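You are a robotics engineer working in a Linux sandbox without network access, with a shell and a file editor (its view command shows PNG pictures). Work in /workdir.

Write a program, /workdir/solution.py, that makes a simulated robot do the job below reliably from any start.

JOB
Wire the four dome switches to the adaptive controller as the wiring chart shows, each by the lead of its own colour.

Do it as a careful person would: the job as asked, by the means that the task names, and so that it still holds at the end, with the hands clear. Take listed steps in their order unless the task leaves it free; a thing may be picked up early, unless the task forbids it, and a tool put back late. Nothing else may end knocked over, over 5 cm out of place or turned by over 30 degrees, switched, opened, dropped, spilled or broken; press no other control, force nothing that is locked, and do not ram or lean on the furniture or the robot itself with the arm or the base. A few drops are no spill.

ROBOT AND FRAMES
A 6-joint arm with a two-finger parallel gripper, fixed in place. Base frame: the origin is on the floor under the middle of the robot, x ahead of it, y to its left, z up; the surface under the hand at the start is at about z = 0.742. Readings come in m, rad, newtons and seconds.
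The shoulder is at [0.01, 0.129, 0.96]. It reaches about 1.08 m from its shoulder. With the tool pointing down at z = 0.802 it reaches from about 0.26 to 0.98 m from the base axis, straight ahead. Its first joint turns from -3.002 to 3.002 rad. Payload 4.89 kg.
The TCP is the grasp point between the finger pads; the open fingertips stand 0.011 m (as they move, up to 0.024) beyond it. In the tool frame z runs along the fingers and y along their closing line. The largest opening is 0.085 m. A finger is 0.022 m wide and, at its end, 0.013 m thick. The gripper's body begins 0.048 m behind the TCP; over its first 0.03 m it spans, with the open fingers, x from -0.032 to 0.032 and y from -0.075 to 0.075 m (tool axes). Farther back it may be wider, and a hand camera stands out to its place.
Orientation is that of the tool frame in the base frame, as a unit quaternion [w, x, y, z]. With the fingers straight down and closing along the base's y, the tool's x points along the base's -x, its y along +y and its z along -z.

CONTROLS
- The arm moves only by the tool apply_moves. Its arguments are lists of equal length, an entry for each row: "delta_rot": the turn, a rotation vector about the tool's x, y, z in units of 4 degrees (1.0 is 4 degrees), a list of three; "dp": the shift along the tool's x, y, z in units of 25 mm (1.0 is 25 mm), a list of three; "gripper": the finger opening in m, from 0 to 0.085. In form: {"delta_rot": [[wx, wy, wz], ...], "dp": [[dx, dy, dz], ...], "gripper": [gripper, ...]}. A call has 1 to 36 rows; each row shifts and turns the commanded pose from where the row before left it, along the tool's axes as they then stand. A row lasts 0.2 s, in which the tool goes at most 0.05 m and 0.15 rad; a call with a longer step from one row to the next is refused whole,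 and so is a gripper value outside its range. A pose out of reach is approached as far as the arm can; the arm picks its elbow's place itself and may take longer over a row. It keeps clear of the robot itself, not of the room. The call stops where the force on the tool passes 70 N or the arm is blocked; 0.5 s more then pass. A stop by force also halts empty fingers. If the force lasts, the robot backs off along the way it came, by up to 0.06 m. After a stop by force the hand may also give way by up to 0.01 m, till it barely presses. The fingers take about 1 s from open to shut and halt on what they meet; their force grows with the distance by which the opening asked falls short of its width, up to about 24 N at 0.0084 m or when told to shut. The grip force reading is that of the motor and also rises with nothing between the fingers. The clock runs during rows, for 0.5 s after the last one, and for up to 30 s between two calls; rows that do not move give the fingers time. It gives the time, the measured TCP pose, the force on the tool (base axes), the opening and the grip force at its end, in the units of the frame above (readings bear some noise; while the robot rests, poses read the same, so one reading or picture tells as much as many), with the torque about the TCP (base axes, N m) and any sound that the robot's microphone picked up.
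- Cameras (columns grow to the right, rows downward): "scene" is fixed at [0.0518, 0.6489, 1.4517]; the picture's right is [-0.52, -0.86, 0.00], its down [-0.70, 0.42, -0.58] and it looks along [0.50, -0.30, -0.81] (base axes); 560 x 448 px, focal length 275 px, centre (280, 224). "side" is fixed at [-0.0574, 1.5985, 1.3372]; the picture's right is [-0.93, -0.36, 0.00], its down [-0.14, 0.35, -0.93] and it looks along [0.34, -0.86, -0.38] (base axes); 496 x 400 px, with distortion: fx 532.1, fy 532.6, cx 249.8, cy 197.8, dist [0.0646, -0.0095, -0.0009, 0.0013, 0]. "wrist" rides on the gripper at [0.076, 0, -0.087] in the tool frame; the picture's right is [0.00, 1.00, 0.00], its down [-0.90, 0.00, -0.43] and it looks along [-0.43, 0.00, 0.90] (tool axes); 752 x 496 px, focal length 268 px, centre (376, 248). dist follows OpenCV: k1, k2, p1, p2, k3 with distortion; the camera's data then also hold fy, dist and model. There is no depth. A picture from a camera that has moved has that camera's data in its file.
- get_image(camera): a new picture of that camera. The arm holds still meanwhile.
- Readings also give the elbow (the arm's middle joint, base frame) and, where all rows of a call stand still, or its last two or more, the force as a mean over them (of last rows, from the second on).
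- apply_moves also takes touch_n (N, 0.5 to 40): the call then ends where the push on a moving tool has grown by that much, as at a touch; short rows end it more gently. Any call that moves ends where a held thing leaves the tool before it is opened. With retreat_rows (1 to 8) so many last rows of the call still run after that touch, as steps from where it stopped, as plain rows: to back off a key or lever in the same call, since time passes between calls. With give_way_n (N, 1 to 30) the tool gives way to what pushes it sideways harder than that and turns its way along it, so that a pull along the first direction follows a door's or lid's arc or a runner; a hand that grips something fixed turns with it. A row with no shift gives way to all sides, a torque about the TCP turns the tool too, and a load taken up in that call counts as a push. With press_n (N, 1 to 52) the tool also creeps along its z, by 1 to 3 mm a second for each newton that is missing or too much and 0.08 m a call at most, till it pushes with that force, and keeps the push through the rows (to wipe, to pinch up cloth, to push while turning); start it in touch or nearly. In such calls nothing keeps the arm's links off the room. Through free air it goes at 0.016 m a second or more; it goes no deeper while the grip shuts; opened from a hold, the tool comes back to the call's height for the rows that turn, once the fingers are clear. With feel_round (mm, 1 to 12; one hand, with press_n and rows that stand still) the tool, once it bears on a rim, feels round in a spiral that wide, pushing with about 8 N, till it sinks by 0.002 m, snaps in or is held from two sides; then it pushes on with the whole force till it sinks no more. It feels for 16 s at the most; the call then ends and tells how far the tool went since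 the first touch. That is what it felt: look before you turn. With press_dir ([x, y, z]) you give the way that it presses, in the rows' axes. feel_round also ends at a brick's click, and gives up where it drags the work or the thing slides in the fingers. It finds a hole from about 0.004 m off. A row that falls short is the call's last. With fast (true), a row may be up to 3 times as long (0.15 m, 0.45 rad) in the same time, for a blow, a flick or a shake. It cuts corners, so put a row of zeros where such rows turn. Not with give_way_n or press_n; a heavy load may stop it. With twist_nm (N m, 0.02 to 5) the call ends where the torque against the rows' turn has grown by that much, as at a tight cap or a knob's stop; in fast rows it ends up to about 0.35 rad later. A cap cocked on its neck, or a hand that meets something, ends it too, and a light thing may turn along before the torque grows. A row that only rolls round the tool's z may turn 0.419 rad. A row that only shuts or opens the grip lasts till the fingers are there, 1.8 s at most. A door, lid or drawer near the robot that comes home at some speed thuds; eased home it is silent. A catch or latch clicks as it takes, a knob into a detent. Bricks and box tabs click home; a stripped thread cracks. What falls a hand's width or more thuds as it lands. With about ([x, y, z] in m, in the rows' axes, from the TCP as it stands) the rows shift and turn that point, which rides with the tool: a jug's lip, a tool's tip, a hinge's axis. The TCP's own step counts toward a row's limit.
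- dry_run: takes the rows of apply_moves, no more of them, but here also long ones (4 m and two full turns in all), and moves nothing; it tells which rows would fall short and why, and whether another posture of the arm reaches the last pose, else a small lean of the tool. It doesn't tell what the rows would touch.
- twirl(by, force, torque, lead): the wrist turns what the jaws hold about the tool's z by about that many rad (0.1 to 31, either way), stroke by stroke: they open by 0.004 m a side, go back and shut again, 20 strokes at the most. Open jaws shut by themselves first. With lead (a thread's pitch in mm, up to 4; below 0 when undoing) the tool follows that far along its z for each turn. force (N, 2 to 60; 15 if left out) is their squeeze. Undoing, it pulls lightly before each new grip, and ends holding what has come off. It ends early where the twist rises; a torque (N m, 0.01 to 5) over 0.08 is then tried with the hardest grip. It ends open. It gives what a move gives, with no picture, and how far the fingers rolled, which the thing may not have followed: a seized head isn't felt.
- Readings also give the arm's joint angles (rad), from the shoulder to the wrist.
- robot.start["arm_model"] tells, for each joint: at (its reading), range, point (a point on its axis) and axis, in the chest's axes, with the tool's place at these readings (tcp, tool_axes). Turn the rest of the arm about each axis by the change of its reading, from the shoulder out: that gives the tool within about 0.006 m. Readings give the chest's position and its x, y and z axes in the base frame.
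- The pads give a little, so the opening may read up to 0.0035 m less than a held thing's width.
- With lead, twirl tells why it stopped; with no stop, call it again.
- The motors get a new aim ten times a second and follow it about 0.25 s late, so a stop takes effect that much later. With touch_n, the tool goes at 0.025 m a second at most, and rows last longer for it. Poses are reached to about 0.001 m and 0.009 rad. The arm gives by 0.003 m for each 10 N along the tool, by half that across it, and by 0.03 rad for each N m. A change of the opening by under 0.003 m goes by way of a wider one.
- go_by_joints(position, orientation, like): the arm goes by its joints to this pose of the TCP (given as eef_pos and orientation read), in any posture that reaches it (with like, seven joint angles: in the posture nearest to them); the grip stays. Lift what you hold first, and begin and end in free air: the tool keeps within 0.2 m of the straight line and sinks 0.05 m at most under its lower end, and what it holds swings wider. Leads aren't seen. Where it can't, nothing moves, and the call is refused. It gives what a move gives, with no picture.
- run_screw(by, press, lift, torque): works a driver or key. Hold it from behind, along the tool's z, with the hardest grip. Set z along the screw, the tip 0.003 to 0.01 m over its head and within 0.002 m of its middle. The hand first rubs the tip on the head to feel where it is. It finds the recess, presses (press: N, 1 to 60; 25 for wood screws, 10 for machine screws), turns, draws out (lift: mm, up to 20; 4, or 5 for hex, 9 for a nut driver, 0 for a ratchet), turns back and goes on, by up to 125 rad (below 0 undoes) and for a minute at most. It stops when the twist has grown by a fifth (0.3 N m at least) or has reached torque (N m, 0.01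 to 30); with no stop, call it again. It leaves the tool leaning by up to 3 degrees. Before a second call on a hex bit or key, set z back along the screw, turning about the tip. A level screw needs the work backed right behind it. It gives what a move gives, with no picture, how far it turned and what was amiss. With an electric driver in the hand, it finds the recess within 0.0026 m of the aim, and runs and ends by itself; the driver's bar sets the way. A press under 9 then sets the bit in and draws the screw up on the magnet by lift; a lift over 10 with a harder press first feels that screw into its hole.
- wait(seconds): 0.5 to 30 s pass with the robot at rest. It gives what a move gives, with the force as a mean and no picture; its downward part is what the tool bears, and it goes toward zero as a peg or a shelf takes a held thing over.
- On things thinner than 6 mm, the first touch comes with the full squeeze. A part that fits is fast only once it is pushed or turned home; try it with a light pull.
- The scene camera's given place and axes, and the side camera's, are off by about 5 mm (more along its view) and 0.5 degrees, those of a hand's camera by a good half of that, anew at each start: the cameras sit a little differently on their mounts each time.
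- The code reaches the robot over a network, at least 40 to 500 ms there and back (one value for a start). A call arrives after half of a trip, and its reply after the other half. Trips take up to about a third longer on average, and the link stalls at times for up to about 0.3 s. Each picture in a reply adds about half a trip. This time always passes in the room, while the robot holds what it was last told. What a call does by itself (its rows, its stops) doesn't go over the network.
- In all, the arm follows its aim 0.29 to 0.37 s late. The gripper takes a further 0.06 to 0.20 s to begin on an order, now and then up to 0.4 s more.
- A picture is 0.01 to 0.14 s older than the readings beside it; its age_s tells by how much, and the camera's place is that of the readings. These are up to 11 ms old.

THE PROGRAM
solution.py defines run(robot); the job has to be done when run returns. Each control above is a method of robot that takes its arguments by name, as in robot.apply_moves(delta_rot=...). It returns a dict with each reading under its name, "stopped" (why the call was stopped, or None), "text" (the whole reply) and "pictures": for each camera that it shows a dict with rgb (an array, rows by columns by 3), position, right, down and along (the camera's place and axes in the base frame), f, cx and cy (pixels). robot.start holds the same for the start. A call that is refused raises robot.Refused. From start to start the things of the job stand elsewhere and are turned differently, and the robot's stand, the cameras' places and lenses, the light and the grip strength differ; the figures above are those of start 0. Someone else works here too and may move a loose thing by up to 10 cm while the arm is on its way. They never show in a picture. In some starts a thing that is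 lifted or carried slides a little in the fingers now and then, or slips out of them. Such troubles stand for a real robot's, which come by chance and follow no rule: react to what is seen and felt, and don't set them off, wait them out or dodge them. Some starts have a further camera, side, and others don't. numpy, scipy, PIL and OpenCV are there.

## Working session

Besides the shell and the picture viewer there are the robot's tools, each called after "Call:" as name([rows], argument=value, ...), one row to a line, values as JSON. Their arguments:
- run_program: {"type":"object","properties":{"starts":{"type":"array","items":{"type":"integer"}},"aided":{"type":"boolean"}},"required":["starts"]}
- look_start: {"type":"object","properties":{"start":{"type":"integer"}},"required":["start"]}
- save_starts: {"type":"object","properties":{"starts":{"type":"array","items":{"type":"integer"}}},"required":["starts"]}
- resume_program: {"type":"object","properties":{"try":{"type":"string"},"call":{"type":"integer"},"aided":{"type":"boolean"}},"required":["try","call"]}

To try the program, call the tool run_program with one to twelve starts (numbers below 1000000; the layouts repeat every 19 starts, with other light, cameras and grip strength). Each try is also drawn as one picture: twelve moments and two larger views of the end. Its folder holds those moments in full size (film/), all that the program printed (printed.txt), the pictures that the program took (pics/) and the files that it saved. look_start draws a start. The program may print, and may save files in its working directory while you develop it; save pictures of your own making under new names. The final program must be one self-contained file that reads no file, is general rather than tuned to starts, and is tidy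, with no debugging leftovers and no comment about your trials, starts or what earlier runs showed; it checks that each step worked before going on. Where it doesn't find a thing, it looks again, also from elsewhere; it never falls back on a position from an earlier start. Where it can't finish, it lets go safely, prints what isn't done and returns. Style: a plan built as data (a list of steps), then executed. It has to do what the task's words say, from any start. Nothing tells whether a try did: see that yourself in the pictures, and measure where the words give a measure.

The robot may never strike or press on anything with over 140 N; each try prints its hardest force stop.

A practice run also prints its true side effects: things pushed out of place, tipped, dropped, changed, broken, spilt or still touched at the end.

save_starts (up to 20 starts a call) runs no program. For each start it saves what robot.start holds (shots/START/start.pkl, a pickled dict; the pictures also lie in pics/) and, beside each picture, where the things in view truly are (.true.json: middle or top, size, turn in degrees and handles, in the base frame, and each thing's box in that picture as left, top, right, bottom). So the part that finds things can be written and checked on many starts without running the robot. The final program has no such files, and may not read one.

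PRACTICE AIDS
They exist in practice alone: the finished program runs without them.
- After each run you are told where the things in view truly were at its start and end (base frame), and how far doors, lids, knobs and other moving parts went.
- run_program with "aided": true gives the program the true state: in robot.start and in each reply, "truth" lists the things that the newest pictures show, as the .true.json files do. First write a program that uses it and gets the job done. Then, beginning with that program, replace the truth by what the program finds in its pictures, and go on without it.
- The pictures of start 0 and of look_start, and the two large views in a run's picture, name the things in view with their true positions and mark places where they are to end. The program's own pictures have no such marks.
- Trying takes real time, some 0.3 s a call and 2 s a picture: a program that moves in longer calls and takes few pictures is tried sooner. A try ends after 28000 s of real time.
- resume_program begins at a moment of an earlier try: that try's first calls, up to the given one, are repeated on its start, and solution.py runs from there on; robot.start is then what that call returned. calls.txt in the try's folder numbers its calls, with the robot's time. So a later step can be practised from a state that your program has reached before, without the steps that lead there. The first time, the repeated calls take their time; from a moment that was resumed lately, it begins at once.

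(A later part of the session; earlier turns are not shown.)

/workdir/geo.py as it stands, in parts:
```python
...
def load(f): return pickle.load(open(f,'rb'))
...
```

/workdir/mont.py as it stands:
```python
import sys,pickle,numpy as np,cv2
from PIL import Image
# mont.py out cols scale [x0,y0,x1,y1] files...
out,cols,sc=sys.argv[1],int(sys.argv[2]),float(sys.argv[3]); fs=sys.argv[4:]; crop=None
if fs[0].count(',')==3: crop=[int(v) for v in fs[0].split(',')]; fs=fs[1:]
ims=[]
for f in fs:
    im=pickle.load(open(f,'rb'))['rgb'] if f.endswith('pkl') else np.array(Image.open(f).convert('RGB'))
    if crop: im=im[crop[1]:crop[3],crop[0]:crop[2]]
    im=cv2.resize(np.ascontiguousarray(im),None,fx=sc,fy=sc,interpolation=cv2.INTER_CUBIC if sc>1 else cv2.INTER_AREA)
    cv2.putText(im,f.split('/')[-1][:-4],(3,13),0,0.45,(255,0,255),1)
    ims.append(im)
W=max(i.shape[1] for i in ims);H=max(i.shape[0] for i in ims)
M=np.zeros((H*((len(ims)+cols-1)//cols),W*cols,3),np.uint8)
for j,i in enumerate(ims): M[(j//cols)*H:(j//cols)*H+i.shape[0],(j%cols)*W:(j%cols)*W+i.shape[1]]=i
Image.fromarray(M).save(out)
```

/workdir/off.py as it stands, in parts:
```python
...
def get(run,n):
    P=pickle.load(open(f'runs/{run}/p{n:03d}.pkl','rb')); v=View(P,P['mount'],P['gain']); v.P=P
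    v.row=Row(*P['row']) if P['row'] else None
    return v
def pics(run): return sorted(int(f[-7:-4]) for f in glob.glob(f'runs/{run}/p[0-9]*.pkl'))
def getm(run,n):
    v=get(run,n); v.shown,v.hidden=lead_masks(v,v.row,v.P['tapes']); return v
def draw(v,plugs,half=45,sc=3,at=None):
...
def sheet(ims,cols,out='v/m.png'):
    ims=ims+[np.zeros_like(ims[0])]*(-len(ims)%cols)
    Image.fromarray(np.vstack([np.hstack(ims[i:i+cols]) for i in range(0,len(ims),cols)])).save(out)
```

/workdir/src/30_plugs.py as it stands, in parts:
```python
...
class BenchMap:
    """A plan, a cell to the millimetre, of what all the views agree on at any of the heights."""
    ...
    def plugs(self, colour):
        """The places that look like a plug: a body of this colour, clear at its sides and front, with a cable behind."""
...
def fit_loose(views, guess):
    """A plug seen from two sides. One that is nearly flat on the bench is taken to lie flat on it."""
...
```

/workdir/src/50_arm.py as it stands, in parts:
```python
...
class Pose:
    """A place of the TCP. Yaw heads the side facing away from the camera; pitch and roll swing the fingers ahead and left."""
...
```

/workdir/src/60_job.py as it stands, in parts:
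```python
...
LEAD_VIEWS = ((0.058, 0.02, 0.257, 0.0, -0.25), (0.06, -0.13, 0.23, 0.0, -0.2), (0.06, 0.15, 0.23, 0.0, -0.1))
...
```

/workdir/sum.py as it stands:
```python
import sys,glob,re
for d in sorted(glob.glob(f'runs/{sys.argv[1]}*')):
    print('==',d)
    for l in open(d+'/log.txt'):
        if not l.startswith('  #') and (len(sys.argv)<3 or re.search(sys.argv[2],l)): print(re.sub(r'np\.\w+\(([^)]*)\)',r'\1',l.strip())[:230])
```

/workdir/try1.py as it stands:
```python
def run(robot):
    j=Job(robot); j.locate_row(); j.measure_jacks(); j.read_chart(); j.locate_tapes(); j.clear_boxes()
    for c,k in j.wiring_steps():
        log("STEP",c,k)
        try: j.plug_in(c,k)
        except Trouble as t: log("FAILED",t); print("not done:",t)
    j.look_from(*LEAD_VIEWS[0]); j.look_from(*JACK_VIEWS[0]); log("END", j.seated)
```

```bash
cd /workdir; python3 sum.py 013_start12 | grep -v "^examine.*False" | cut -c1-200
```

```text
== runs/013_start12
jacks [5 5 5 5 7 8 8 8 7] 0.16 [ 0.0018 -0.0024 -0.0004 -0.0017 -0.005   0.002 ] [0.5246 0.6247 0.7421] 0.0018
chart [4 0 2 1] [0.94 0.98 0.94 0.98] [ 0.14  0.22 -0.02  0.21]
survey {'red': [(119, 271, 1.6, 0.81), (147, -119, -1.7, 0.78)], 'yellow': [(42, -186, -1.4, 0.82), (74, 194, 1.7, 0.64)], 'green': [(213, -111, -1.7, 0.84), (184, 278, 1.6, 0.81)], 'blue': [(50, 112,
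room 0 True (0.0328, -0.177) []
room 0 True (0.0404, 0.106) [(0.101, 53), (0.095, 74), (0.059, 108), (0.053, 112)]
survey {'red': [(146, -118, -1.6, 0.78), (119, 273, 1.6, 0.74)], 'yellow': [(109, -185, -1.6, 0.86), (80, 194, 1.2, 0.7)], 'green': [(212, -108, -1.6, 0.85), (184, 274, 1.6, 0.82)], 'blue': [(88, -252
survey {'red': [(147, -119, -1.7, 0.8), (119, 269, 1.6, 0.79)], 'yellow': [(109, -187, -1.6, 0.78), (80, 192, 1.2, 0.62)], 'green': [(213, -109, -1.7, 0.86), (185, 277, 1.6, 0.81)], 'blue': [(102, 124
STEP yellow 4
survey {'yellow': [(109, -187, -1.6, 0.75), (80, 192, 1.2, 0.61)]}
grasp (0.0, 0.024, 4.0, -0.0, 0.7708, 0.0)
in hand 74 [-1.6  1.2 -0. ] 0.98 0.0122 [ 0.4 -0.  20.7] -0.05
in hand 76 [-1.1  0.1 -0. ] 0.86 0.0122 [ 0.4 -0.  20.7] -0.05
push 0.0 0.0 14 12.6 ['heard: snap']
gap 86 yellow 4 -3.7 0.89
STEP yellow 0
survey {'yellow': [(68, 184, 0.9, 0.78)]}
grasp (0.0, 0.024, 0.0, 0.0, 0.769, 0.0)
in hand 101 [-1.2 -1.  -0. ] 0.99 0.0118 [ 1.4 -0.  18.3] 0.14
in hand 103 [-0.  -0.4 -0. ] 0.98 0.0118 [ 1.4 -0.  18.3] 0.14
push 0.0 0.0 14 1.4 []
push 0.0022 0.0 14 3.3 []
push -0.0022 0.0 14 -0.0 []
push 0.0 0.002 14 0.2 []
push 0.0 -0.002 14 0.1 []
push 0.0044 0.0 14 9.5 []
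push 0.0044 0.0 22 12.3 ['heard: snap']
gap 139 yellow 0 1.0 0.9
STEP blue 2
survey {'blue': [(87, -255, -1.0, 0.71), (93, 127, 1.8, 0.71)]}
grasp (0.0, 0.024, 0.0, 0.0, 0.767, 0.0)
in hand 158 [0.3 0.6 0. ] 1.0 0.0119 [-2.1 -0.  20.6] 0.01
in hand 160 [ 0.6 -0.4  0. ] 0.93 0.0119 [-2.1 -0.  20.6] 0.01
push 0.0 0.0 14 14.0 ['heard: snap']
gap 170 blue 2 0.2 0.87
STEP blue 5
survey {'blue': [(90, 134, 1.6, 0.7)]}
grasp (0.004, 0.024, 65.8, 0.0, 0.7685, 0.0)
room 0 False False [(0.071, 47), (0.004, 66), (0.004, 67), (0.0, 69)]
TROUBLE the fingers came down on something
survey {'blue': [(239, -361, -1.3, 0.55)]}
TROUBLE no blue plug shows clearly where one was seen
survey {'blue': [(91, 133, 1.7, 0.64)]}
grasp (0.004, 0.024, 59.8, 0.0, 0.7681, 0.0)
room 1 False False [(0.004, 60), (0.004, 61), (0.071, 61), (0.0, 62)]
survey {'blue': [(124, 42, 1.2, 0.68)]}
grasp (0.0, 0.024, 12.6, 0.0, 0.7722, 0.036)
in hand 227 [ 7.2 -0.   0. ] 1.0 0.012 [-1.8 -0.  16.8] -0.24
in hand 229 [ 8.3 -0.1  0. ] 0.99 0.0119 [-1.8 -0.  16.8] -0.24
push 0.0 0.0 14 8.3 []
push 0.0 0.0 22 12.1 []
gap 240 blue 5 -5.6 0.76
STEP red 1
survey {'red': [(147, -121, -1.6, 0.81), (119, 269, 1.6, 0.75)]}
grasp (0.0, 0.024, 1.0, 0.2, 0.7687, 0.0)
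in hand 255 [-0.4 -1.  -0. ] 1.0 0.012 [ 1.  -0.  21.2] -0.2
in hand 257 [ 0.6 -0.5  0. ] 1.0 0.012 [ 1.  -0.  21.2] -0.2
push 0.0 0.0 14 14.5 ['heard: snap']
gap 267 red 1 -0.0 0.84
STEP red 8
survey {'red': [(147, -113, -1.6, 0.81)]}
grasp (0.0, 0.024, 7.4, -0.0, 0.7708, 0.024)
in hand 282 [-0.4  1.3  0. ] 0.97 0.0119 [ 0.5  0.  22.9] 0.0
in hand 284 [ 0.4 -0.5  0. ] 0.99 0.0119 [ 0.5  0.  22.9] 0.0
push 0.0 0.0 14 -0.5 []
push 0.0022 0.0 14 13.6 ['heard: snap']
gap 300 red 8 -3.2 0.95
STEP green 6
survey {'green': [(212, -110, -1.7, 0.83), (184, 278, 1.6, 0.81)]}
grasp (0.0, 0.024, 1.0, 0.2, 0.7687, 0.0)
in hand 315 [-0.3 -0.7 -0. ] 0.98 0.0122 [ 2.2  0.  20.3] -0.2
in hand 317 [ 1.4 -0.2 -0. ] 1.0 0.0122 [ 2.2  0.  20.3] -0.2
push 0.0 0.0 14 14.0 ['heard: snap']
gap 326 green 6 -0.3 0.91
STEP green 3
survey {'green': [(214, -108, -1.4, 0.86)]}
grasp (0.0, 0.024, 0.0, -0.0, 0.767, 0.0)
in hand 341 [ 0.3  1.1 -0. ] 1.0 0.0118 [ 1.2  0.  18.3] 0.0
in hand 343 [ 0.9  0.1 -0. ] 0.93 0.0118 [ 1.2  0.  18.3] 0.0
push 0.0 0.0 14 14.4 ['heard: snap']
gap 353 green 3 -0.2 0.86
END {4: 'yellow', 0: 'yellow', 2: 'blue', 5: 'blue', 1: 'red', 8: 'red', 6: 'green', 3: 'green'}
```

```bash
cd /workdir && python3 sum.py 013_start[067] "TROUBLE|FAILED|room|push|gap|True" | cut -c1-150 | sed "s/\['heard: snap'\]/S/" | paste -sd'|' | fold -w 4000; python3 - <<'E'
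import os
exec(open('off.py').read())
os.system("python3 mont.py v/m.png 2 1 "+" ".join(f"runs/013_start{s}/p{pics(f'013_start{s}')[-2]:03d}.pkl" for s in (0,6,7,12)))
E
```

```text
== runs/013_start0|room 0 True (0.0508, 0.17) [(0.065, 14), (0.071, 15), (0.077, 17), (0.083, 18)]|room 0 True (0.0347, -0.202) []|room 0 True (0.0522, -0.114) [(0.035, 8), (0.041, 9), (0.047, 11), (0.053, 12)]|push 0.0 0.0 14 12.8 S|gap 99 yellow 4 -3.6 0.89|push 0.0 0.0 14 14.5 S|gap 124 yellow 0 0.1 0.86|push 0.0 0.0 14 14.6 S|gap 151 green 6 -3.0 0.89|push 0.0 0.0 14 2.5 []|push 0.0022 0.0 14 14.7 S|gap 184 green 3 -0.3 0.87|push 0.0 0.0 14 11.6 []|push 0.0 0.0 22 14.1 S|gap 211 blue 5 -3.9 0.89|push 0.0 0.0 14 15.2 S|gap 238 blue 2 -0.4 0.88|push 0.0 0.0 14 14.1 S|gap 264 red 1 -0.2 0.87|push 0.0 0.0 14 13.8 S|gap 290 red 8 -3.5 0.95|== runs/013_start6|room 0 True (0.029, 0.076) [(0.089, 46), (0.095, 67), (0.101, 96)]|room 0 True (0.029, -0.12) []|room 0 True (0.0282, 0.21) [(0.047, 11), (0.053, 12), (0.059, 13), (0.065, 14)]|TROUBLE the hand did not get to [0.496 0.785 0.837]|room 1 True (0.0279, 0.211) [(0.041, 11), (0.047, 12), (0.053, 12), (0.059, 13)]|TROUBLE the hand did not get to [0.496 0.785 0.837]|room 2 True (0.0281, 0.211) [(0.041, 10), (0.047, 11), (0.053, 12), (0.059, 13)]|push 0.0 0.0 14 13.9 S|gap 120 red 1 0.1 0.85|room 0 False False [(0.004, 129), (0.0, 130), (0.004, 130), (0.004, 131)]|push 0.0 0.0 14 14.6 S|gap 164 red 8 -4.2 0.9|push 0.0 0.0 14 14.7 S|gap 188 blue 5 -4.5 0.85|push 0.0 0.0 14 15.3 S|gap 214 blue 2 -0.0 0.88|push 0.0 0.0 14 14.2 S|gap 239 yellow 4 -3.8 0.86|room 0 False False [(0.101, 27), (0.095, 47), (0.0, 81), (0.0, 82)]|push 0.0 0.0 14 12.1 []|push 0.0 0.0 22 14.0 S|gap 284 yellow 0 0.2 0.85|push 0.0 0.0 14 15.8 S|gap 311 green 6 -0.5 0.87|push 0.0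 0.0 14 14.5 S|gap 338 green 3 -0.3 0.87|== runs/013_start7|room 0 True (0.0408, -0.101) [(0.065, 14)]|push 0.0 0.0 14 13.8 S|gap 75 blue 2 0.3 0.87|push 0.0 0.0 14 13.7 S|gap 100 blue 5 -3.2 0.93|push 0.0 0.0 14 13.7 S|gap 127 yellow 4 -2.8 0.96|push 0.0 0.0 14 14.3 S|gap 154 yellow 0 0.1 0.89|push 0.0 0.0 14 15.3 S|gap 181 red 1 1.0 0.83|push 0.0 0.0 14 13.9 S|gap 207 red 8 -2.4 0.99|push 0.0 0.0 14 13.5 S|gap 233 green 6 -3.3 0.93|push 0.0 0.0 14 13.4 S|gap 260 green 3 0.1 0.89
```

View /workdir/v/m.png

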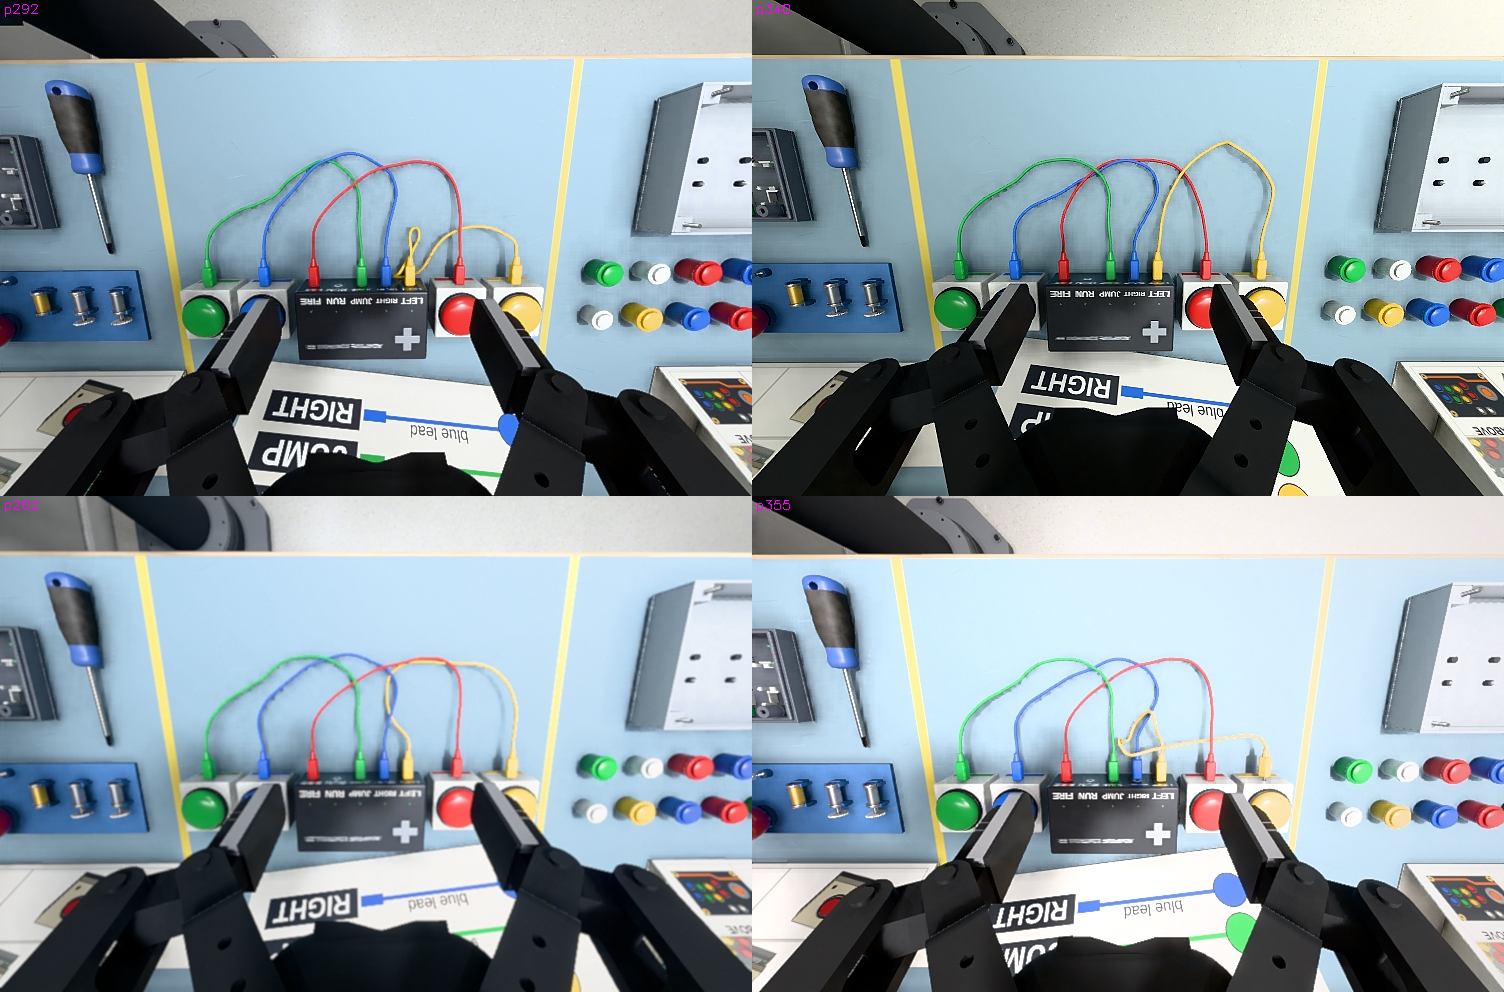

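```bash
cd /workdir && cat > ov.py <<'E'
exec(open('off.py').read())
# ov.py run cols [first last]: the overview pictures of a run, cropped
run=sys.argv[1]; cols=int(sys.argv[2]); lo,hi=(int(sys.argv[3]),int(sys.argv[4])) if len(sys.argv)>3 else (0,9999)
ims=[]
for n in pics(run):
    if not lo<=n<=hi: continue
    P=pickle.load(open(f'runs/{run}/p{n:03d}.pkl','rb'))
    if P['row'] is None or abs(P['pose'][1][1]-LEAD_VIEWS[0][4])>0.02 or P['pose'][0][2]<0.95: continue
    im=np.ascontiguousarray(P['rgb'][70:320,110:610]); cv2.putText(im,str(n),(3,15),0,0.55,(255,0,255),2); ims.append(im)
sheet(ims,cols)
E
python3 ov.py 013_start12 3 30 290; grep -E "#(5[0-9]|6[0-9]|7[0-9]) " runs/013_start6/log.txt | cut -c1-170 | grep -B3 -A1 -E "stop|short" | head -20
```

```text
(no output)
```

View /workdir/v/m.png

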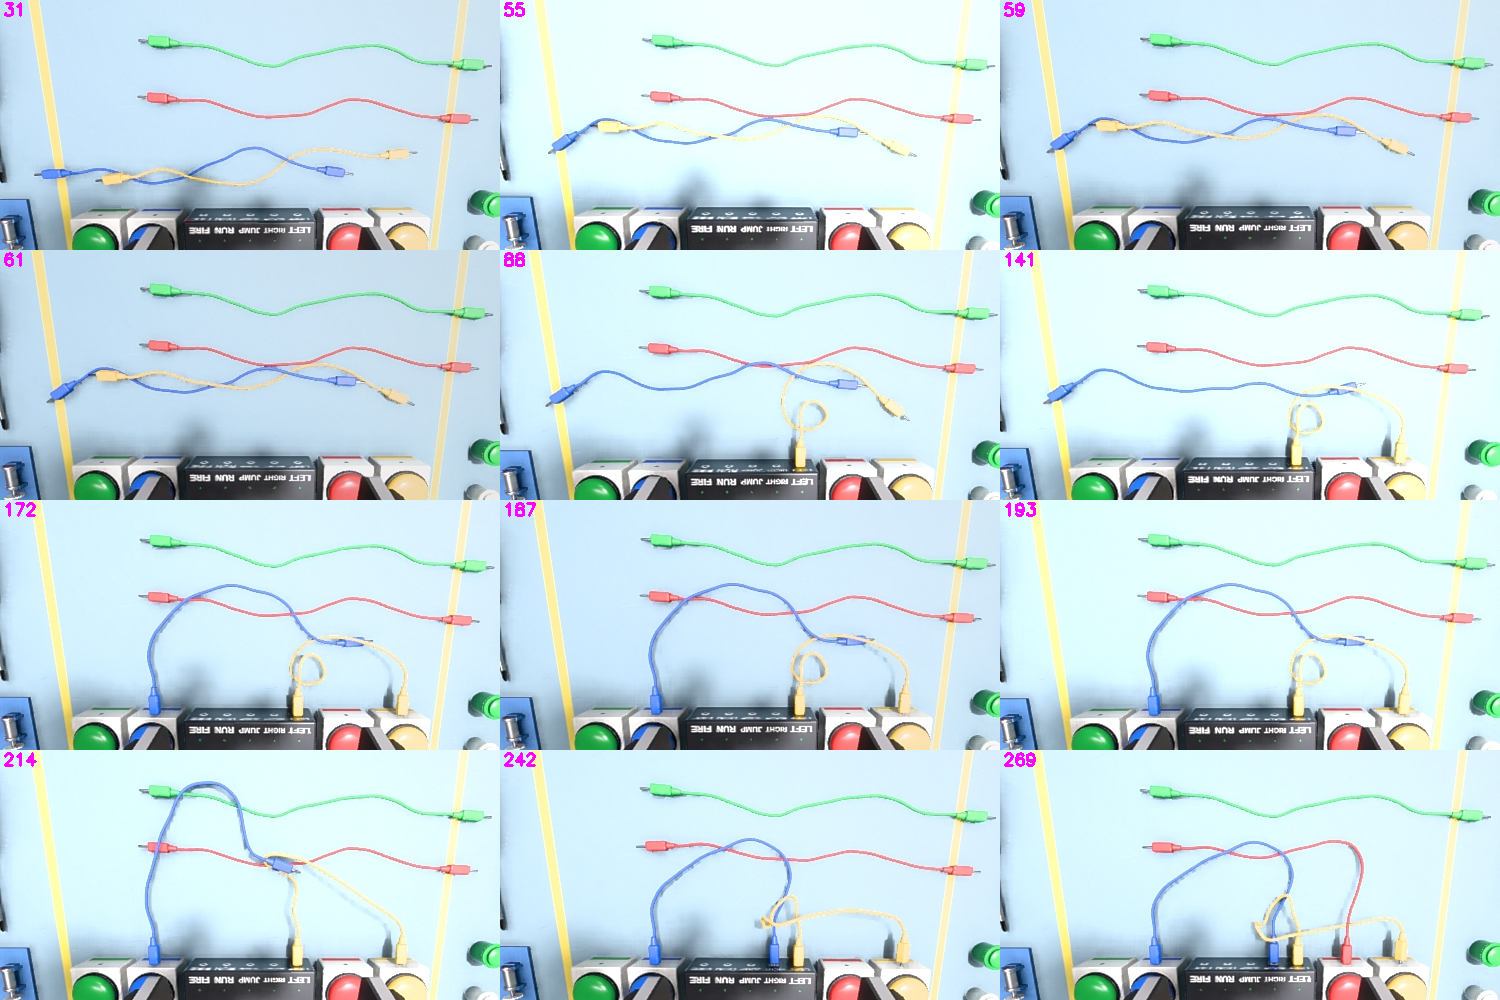

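```bash
cd /workdir && grep -B3 "TROUBLE the hand did not" runs/013_start6/log.txt | cut -c1-220 | head -5; grep -E "^examine (9|27|22)" runs/013_start12/log.txt;  grep -E "^(examine|grasp|in hand) " runs/013_start0/log.txt | sed -n '16,19p'; cat > t_x.py <<'E'
exec(open('off.py').read())
ims=[]
for r,c,ns in (('013_start12','yellow',(90,92,101,103)),('013_start12','red',(271,273,282,284)),('013_start12','blue',(216,218,227,229))):
    A=pics(r); ns=[min(A,key=lambda a:abs(a-n)) for n in ns]; print(ns)
    vs=[getm(r,n) for n in ns]; row=vs[0].row
    f=BenchMap(vs[1:2],row,vs[1].P['pose'][0],(0.05,0.05),[0.006]).plugs(c); p=fit_loose(vs[:2],f[0]); print(p)
    print([t['centre'] for t in vs[1].P['truth'] if t['name']==c+' plug'])
    ims+=[draw(v,[p],60,3) for v in vs[:2]]
    for v in vs[2:]:
        pose=Pose(v.P['pose'][0],*v.P['pose'][1]); T=min([np.array(t['centre']) for t in v.P['truth'] if t['name']==c+' plug'],key=lambda x:np.linalg.norm(x-pose.place))
        print('  true centre in hand',((T-pose.place)@pose.axes*1000).round(1),[t['tilt'] for t in v.P['truth'] if t['name']==c+' plug'])
        ims.append(draw(v,[],60,3,at=[376,300]))
sheet(ims,4)
E
python3 t_x.py
```

```text
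examine 58 blue False [0.4836 0.7907 0.748 ] [1.16 0.   0.02 0.99]
room 0 True (np.float64(0.0282), np.float64(0.21)) [(np.float64(0.047), 11), (np.float64(0.053), 12), (np.float64(0.059), 13), (np.float64(0.065), 14)]
  #59 t=147.4 rows=19  p=[0.4917, 0.7996, 0.8403] F=[-0.3, -0.4, 0.9] w=0.0001  
TROUBLE the hand did not get to [0.496 0.785 0.837]
--
examine 92 yellow False [0.4549 0.8076 0.75  ] [ 0.9   0.14 -0.09  0.97]
examine 273 red False [0.3778 0.5131 0.748 ] [-1.59  0.    0.08  0.99]
examine 157 green False [0.3574 0.4084 0.7492] [-1.92 -0.01  0.08  0.99]
grasp (0.0, 0.019, np.float64(1.0), np.float64(-0.0), np.float64(0.7682), np.float64(0.0))
in hand 166 [-0.6 -0.1 -0. ] 1.0 0.0121 [-0.2 -0.  17.4] -0.0
in hand 168 [-1.3 -0.7 -0. ] 0.93 0.0121 [-0.2 -0.  17.4] -0.0
[90, 92, 101, 103]
Plug(colour='yellow', middle=array([0.45492321, 0.80762013, 0.75002538]), yaw=np.float64(0.8981717119561959), pitch=np.float64(0.13771081660785597), roll=np.float64(-0.08809219404522033), score=np.float64(0.9733527131782945))
[[0.455, 0.81, 0.749], [0.513, 0.685, 0.774]]
  true centre in hand [-0.8  0.2 18.8] [95, 89]
  true centre in hand [-0.4 -0.4 18.7] [87, 89]
[271, 273, 282, 284]
Plug(colour='red', middle=array([0.37779709, 0.51308024, 0.748     ]), yaw=np.float64(-1.5851389862174365), pitch=0.0, roll=np.float64(0.07763342291635772), score=np.float64(0.9945343244425011))
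[[0.513, 0.747, 0.774], [0.377, 0.511, 0.748]]
  true centre in hand [-1.8  0.2 23. ] [90, 90]
  true centre in hand [-2.1 -0.3 23.1] [90, 90]
[216, 218, 227, 229]
Plug(colour='blue', middle=array([0.40067716, 0.66442375, 0.75315014]), yaw=np.float64(1.2227186543986268), pitch=np.float64(-0.24633331843421602), roll=np.float64(-0.14105469201676019), score=np.float64(0.9768620537681798))
[[0.401, 0.667, 0.753], [0.513, 0.503, 0.774]]
  true centre in hand [-10.7  -0.6  19.9] [82, 90]
  true centre in hand [-10.2   0.3  19.7] [95, 90]
```

View /workdir/v/m.png

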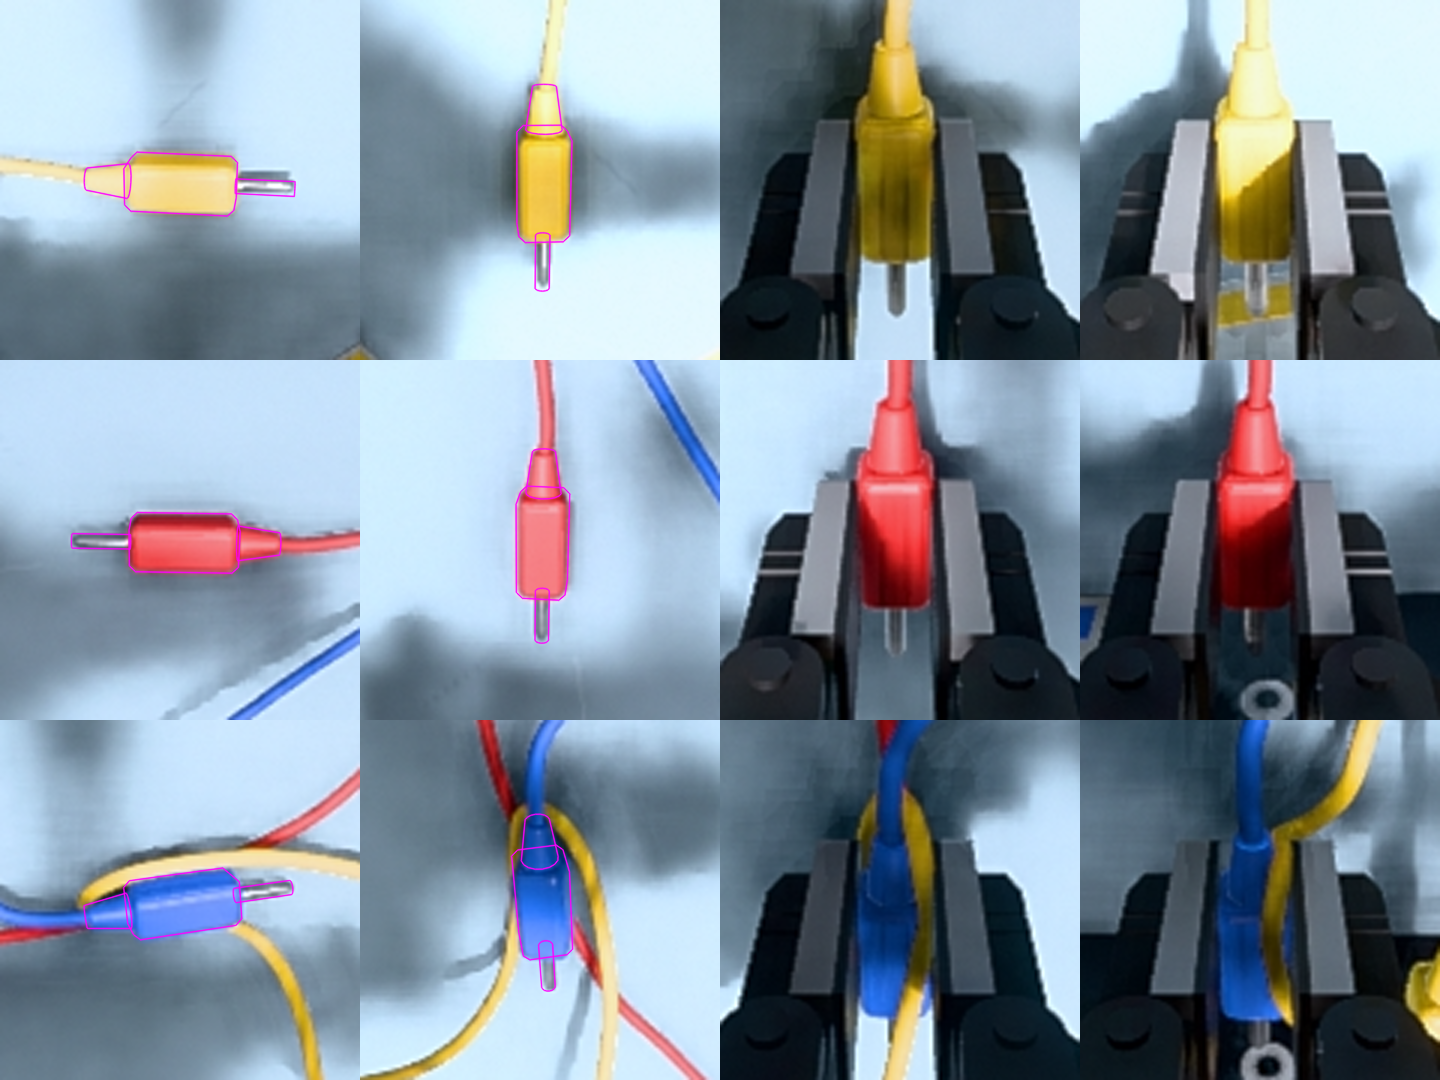

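```bash
cd /workdir && ls && wc -l src/*.py dev.py try1.py && cat src/00_head.py src/10_camera.py src/20_row.py
```

```text
base.py
cal0.py
col0.py
dev.py
geo.py
log.txt
mont.py
off.py
ov.py
pics
runs
shots
solution.py
src
start0
sum.py
t_fit.py
t_hand.py
t_lab.py
t_off.py
t_pl.py
t_pl2.py
t_raw.py
t_row.py
t_x.py
try1.py
v
   41 src/00_head.py
   86 src/10_camera.py
   98 src/20_row.py
   65 src/25_chart.py
  201 src/30_plugs.py
  127 src/50_arm.py
  116 src/55_grasp.py
  327 src/60_job.py
   29 dev.py
    7 try1.py
 1097 total
"""Wires the four dome switches to the adaptive controller as the wiring chart shows."""
from dataclasses import dataclass, replace
from functools import cached_property
from itertools import combinations, product

import cv2
import numpy as np
from scipy.optimize import least_squares, linear_sum_assignment
from scipy.spatial.transform import Rotation

COLOURS = ("red", "yellow", "green", "blue")
UP = np.array([0.0, 0.0, 1.0])
BENCH_Z = 0.742
BENCH_TINT = np.array([0.81, 0.93, 1.0])

# The row of boxes (m). Places along it count from the controller's middle, to the left.
SWITCH_PLACES = (0.192, 0.122, -0.122, -0.192)
CONTROLLER_PLACES = (0.06, 0.03, 0.0, -0.03, -0.06)
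JACK_PLACES = SWITCH_PLACES + CONTROLLER_PLACES
ROW_HALF_LENGTH = 0.224
JACK_HEIGHT = 0.032
LABEL_HEIGHT = 0.0465
DOME_HEIGHT = 0.054
DOME_SETBACK = 0.031

# What the hand keeps out of: (reaches this far before the row, from and to along it, height).
KEEP_OUT = ((0.0015, -0.227, 0.227, 0.0565), (-0.012, -0.227, 0.227, 0.063), (0.03, 0.297, 1.0, 0.036),
            (0.03, -1.0, -0.297, 0.036), (1.0, 0.315, 1.0, 0.036), (1.0, -1.0, -0.315, 0.036))

# A plug (m). Places along it count from the middle of its body, toward the pin.
PLUG_HALF, BODY_HALF, CHAMFER, PIN_TIP = 0.006, 0.013, 0.0015, 0.027
NECK = ((-0.013, 0.0042), (-0.023, 0.0027))

# The arm (m).
SHOULDER = np.array([0.06, 0.0, 0.96])
ARM_REACH = 0.80
WRIST_SIDE, WRIST_LINK, TOOL_LENGTH = 0.134, 0.10, 0.242
TOOL_DOWN = np.diag([-1.0, 1.0, -1.0])
TRAVEL_Z = BENCH_Z + 0.095
FINGER_TIP, PAD_HALF, FINGER_THICKNESS = 0.024, 0.011, 0.013
HOOK_PITCH = 0.6


# ---------------------------------------------------------------- pictures

def unit(v):
    return np.asarray(v, float) / np.linalg.norm(v)


def heading(yaw):
    return np.array([np.cos(yaw), np.sin(yaw), 0.0])


def wrap(angle):
    return (angle + np.pi) % (2 * np.pi) - np.pi


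def colour_scores(rgb):
    """Maps from 0 to 1 of how strongly each pixel has each lead's colour; grey, bench and shadow give 0."""
    r, g, b = cv2.split(rgb)
    level = np.maximum(np.maximum(r, g), b) + 40.0
    excess = {"red": np.minimum(r - 2 * g + b, r - b) / 0.36,
              "yellow": np.minimum(1.5 * g - b - 0.5 * r, r - b) / 0.22,
              "green": (g - np.maximum(r, b)) / 0.20,
              "blue": np.minimum(b - 1.7 * g + 0.7 * r, b - g) / 0.20}
    scores = {}
    for colour in COLOURS:
        strength = excess[colour] / level
        nearby = np.maximum(cv2.dilate(cv2.blur(strength, (2, 2)), np.ones((7, 7), np.uint8)), 0.75)
        scores[colour] = np.clip((strength / nearby - 0.2) / 0.5, 0, 1)
    return scores


class View:
    """One picture with its camera's geometry."""

    def __init__(self, picture, mount=None, gain=1.0):
        self.picture = picture
        self.rgb = np.asarray(picture["rgb"], np.float32) * np.float32(gain)
        self.f, self.centre = float(picture["f"]), np.array([picture["cx"], picture["cy"]], float)
        self.given_place = np.array(picture["position"], float)
        self.given_axes = np.stack([picture["right"], picture["down"], picture["along"]], axis=1).astype(float)
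        self.remount(np.zeros(6) if mount is None else mount)

    def remount(self, mount):
        """Applies the shift and turn by which the camera sits off its given place."""
        self.place = self.given_place + self.given_axes @ mount[:3]
        self.axes = self.given_axes @ Rotation.from_rotvec(mount[3:]).as_matrix()

    @cached_property
    def colours(self):
        return colour_scores(self.rgb)

    @cached_property
    def grey(self):
        return self.rgb.mean(axis=2)

    def depth(self, points):
        return (np.asarray(points) - self.place) @ self.axes[:, 2]

    def project(self, points):
        local = (np.asarray(points) - self.place) @ self.axes
        return self.centre + self.f * local[..., :2] / np.maximum(local[..., 2:], 1e-3)

    def ray(self, pixel):
        return self.axes @ np.append((np.asarray(pixel) - self.centre) / self.f, 1.0)

    def sample(self, image, points):
        """The image's values where the points (rows x columns x 3) appear; 0 outside it."""
        pixels = self.project(points).astype(np.float32)
        return cv2.remap(image, pixels[..., 0], pixels[..., 1], cv2.INTER_LINEAR)


def lattice(origin, right, down, columns, rows, step):
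    """Points of a plane grid, rows x columns x 3."""
    u, v = np.meshgrid(np.arange(columns) * step, np.arange(rows) * step)
    return np.asarray(origin) + u[..., None] * right + v[..., None] * down


def peak(score):
    """The highest value of a map, and its column and row to a fraction of a cell."""
    _, best, _, (u, v) = cv2.minMaxLoc(score)
    if not (0 < u < score.shape[1] - 1 and 0 < v < score.shape[0] - 1):
        return -1.0, u, v
    du, dv = (0.5 * (a - c) / min(a - 2 * best + c, -1e-9)
              for a, _, c in (score[v, u - 1:u + 2], score[v - 1:v + 2, u]))
    return best, u + du, v + dv


# ---------------------------------------------------------------- the row of boxes

@dataclass
class Row:
    """The row's front face: the foot of its middle, the heading into it, and its switches' colours from the left."""
    foot: np.ndarray
    yaw: float
    order: tuple

    @property
    def inward(self):
        return heading(self.yaw)

    @property
    def left(self):
        return heading(self.yaw + np.pi / 2)

    def at(self, before, along, height):
        return self.foot - before * self.inward + along * self.left + height * UP

    def before(self, points):
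        return (self.foot - points) @ self.inward

    def along(self, points):
        return (points - self.foot) @ self.left

    def jack(self, place):
        return self.at(0.0, place, JACK_HEIGHT)


def find_row(view):
    """The row from its four domes, which stand on a line at known distances; None if they are not in view."""
    step, blobs = 0.002, []
    points = lattice([-0.2, -1.1, BENCH_Z + DOME_HEIGHT], heading(0), heading(np.pi / 2), 650, 1100, step)
    disc = cv2.getStructuringElement(cv2.MORPH_ELLIPSE, (9, 9))
    for colour in COLOURS:
        mask = (view.sample(view.colours[colour], points) > 0.4).astype(np.uint8)
        mask = cv2.morphologyEx(cv2.morphologyEx(mask, cv2.MORPH_CLOSE, disc[2:-2, 2:-2]), cv2.MORPH_OPEN, disc)
        _, _, stats, middles = cv2.connectedComponentsWithStats(mask)
        blobs += [(colour, points[0, 0] + step * np.append(middle, 0.0))
                  for area, middle in zip(stats[1:, cv2.CC_STAT_AREA] * step ** 2, middles[1:]) if 0.0008 < area < 0.004]
    best, least = None, 0.012
    for first, last in combinations(blobs, 2):
        if first[0] == last[0] or abs(np.linalg.norm(first[1] - last[1]) - 2 * SWITCH_PLACES[0]) > 0.025:
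            continue
        middle = (first[1] + last[1]) / 2
        if np.cross(middle, first[1] - middle)[2] < 0:
            first, last = last, first
        left = (first[1] - middle) / SWITCH_PLACES[0]
        domes = [min(blobs, key=lambda blob: np.linalg.norm(blob[1] - middle - place * left)) for place in SWITCH_PLACES]
        misfit = max(np.linalg.norm(dome[1] - middle - place * left) for dome, place in zip(domes, SWITCH_PLACES))
        order = tuple(dome[0] for dome in domes)
        if misfit < least and len(set(order)) == 4:
            yaw = np.arctan2(-left[0], left[1])
            foot = np.mean([dome[1] for dome in domes], axis=0) - DOME_SETBACK * heading(yaw) - DOME_HEIGHT * UP
            best, least = Row(foot, yaw, order), misfit
    return best


def face_patch(view, row, middle, half_width, half_height, step):
    """An upright, square-on grey picture of a part of the front face."""
    corner = middle + half_width * row.left + half_height * UP
    columns, rows = (2 * round(half / step) + 1 for half in (half_width, half_height))
    return view.sample(view.grey, lattice(corner, -row.left, -UP, columns, rows, step))


def spot_jack(view, row, guess, ringed, radius):
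    """The pixel of the jack within the radius of the guess, or None. It is a dark hole in a light ring or a light face."""
    step, half = 0.00025, 24
    distance = np.hypot(*np.mgrid[-half:half + 1, -half:half + 1]) * step
    light = (distance > 0.0022) & (distance < (0.005 if ringed else 1.0))
    model = cv2.GaussianBlur(light.astype(np.float32), (0, 0), 0.7 * view.depth(guess) / view.f / step)
    patch = face_patch(view, row, guess, radius + half * step, radius + half * step, step)
    match, u, v = peak(cv2.matchTemplate(patch, model, cv2.TM_CCOEFF_NORMED))
    if match < 0.8:
        return None
    return view.project(guess + (radius - u * step) * row.left + (radius - v * step) * UP)


def fit_jacks(views, sightings, row):
    """The camera's mounting error, the row and its jacks' places that best explain the sightings (view, jack, pixel)."""
    def unpack(x):
        fitted = Row(row.foot + x[6:9], row.yaw + x[9], row.order)
        return x[:6], fitted, np.array([fitted.jack(place) for place in JACK_PLACES]) + x[10:].reshape(-1, 3)

    def misfit(x):
        mount, _, jacks = unpack(x)
        for view in views:
            view.remount(mount)
        seen = [(view.project(jacks[jack]) - pixel) / 0.2 for view, jack, pixel in sightings]
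        return np.concatenate(seen + [x / spread])

    spread = np.repeat([0.003, 0.005, 0.02, 0.02, 0.0007], [3, 3, 3, 1, 3 * len(JACK_PLACES)])
    result = least_squares(misfit, np.zeros(len(spread)), x_scale=spread, loss="soft_l1", f_scale=2.0)
    error = 0.2 * np.abs(misfit(result.x)[:2 * len(sightings)]).mean()
    return *unpack(result.x), error
```

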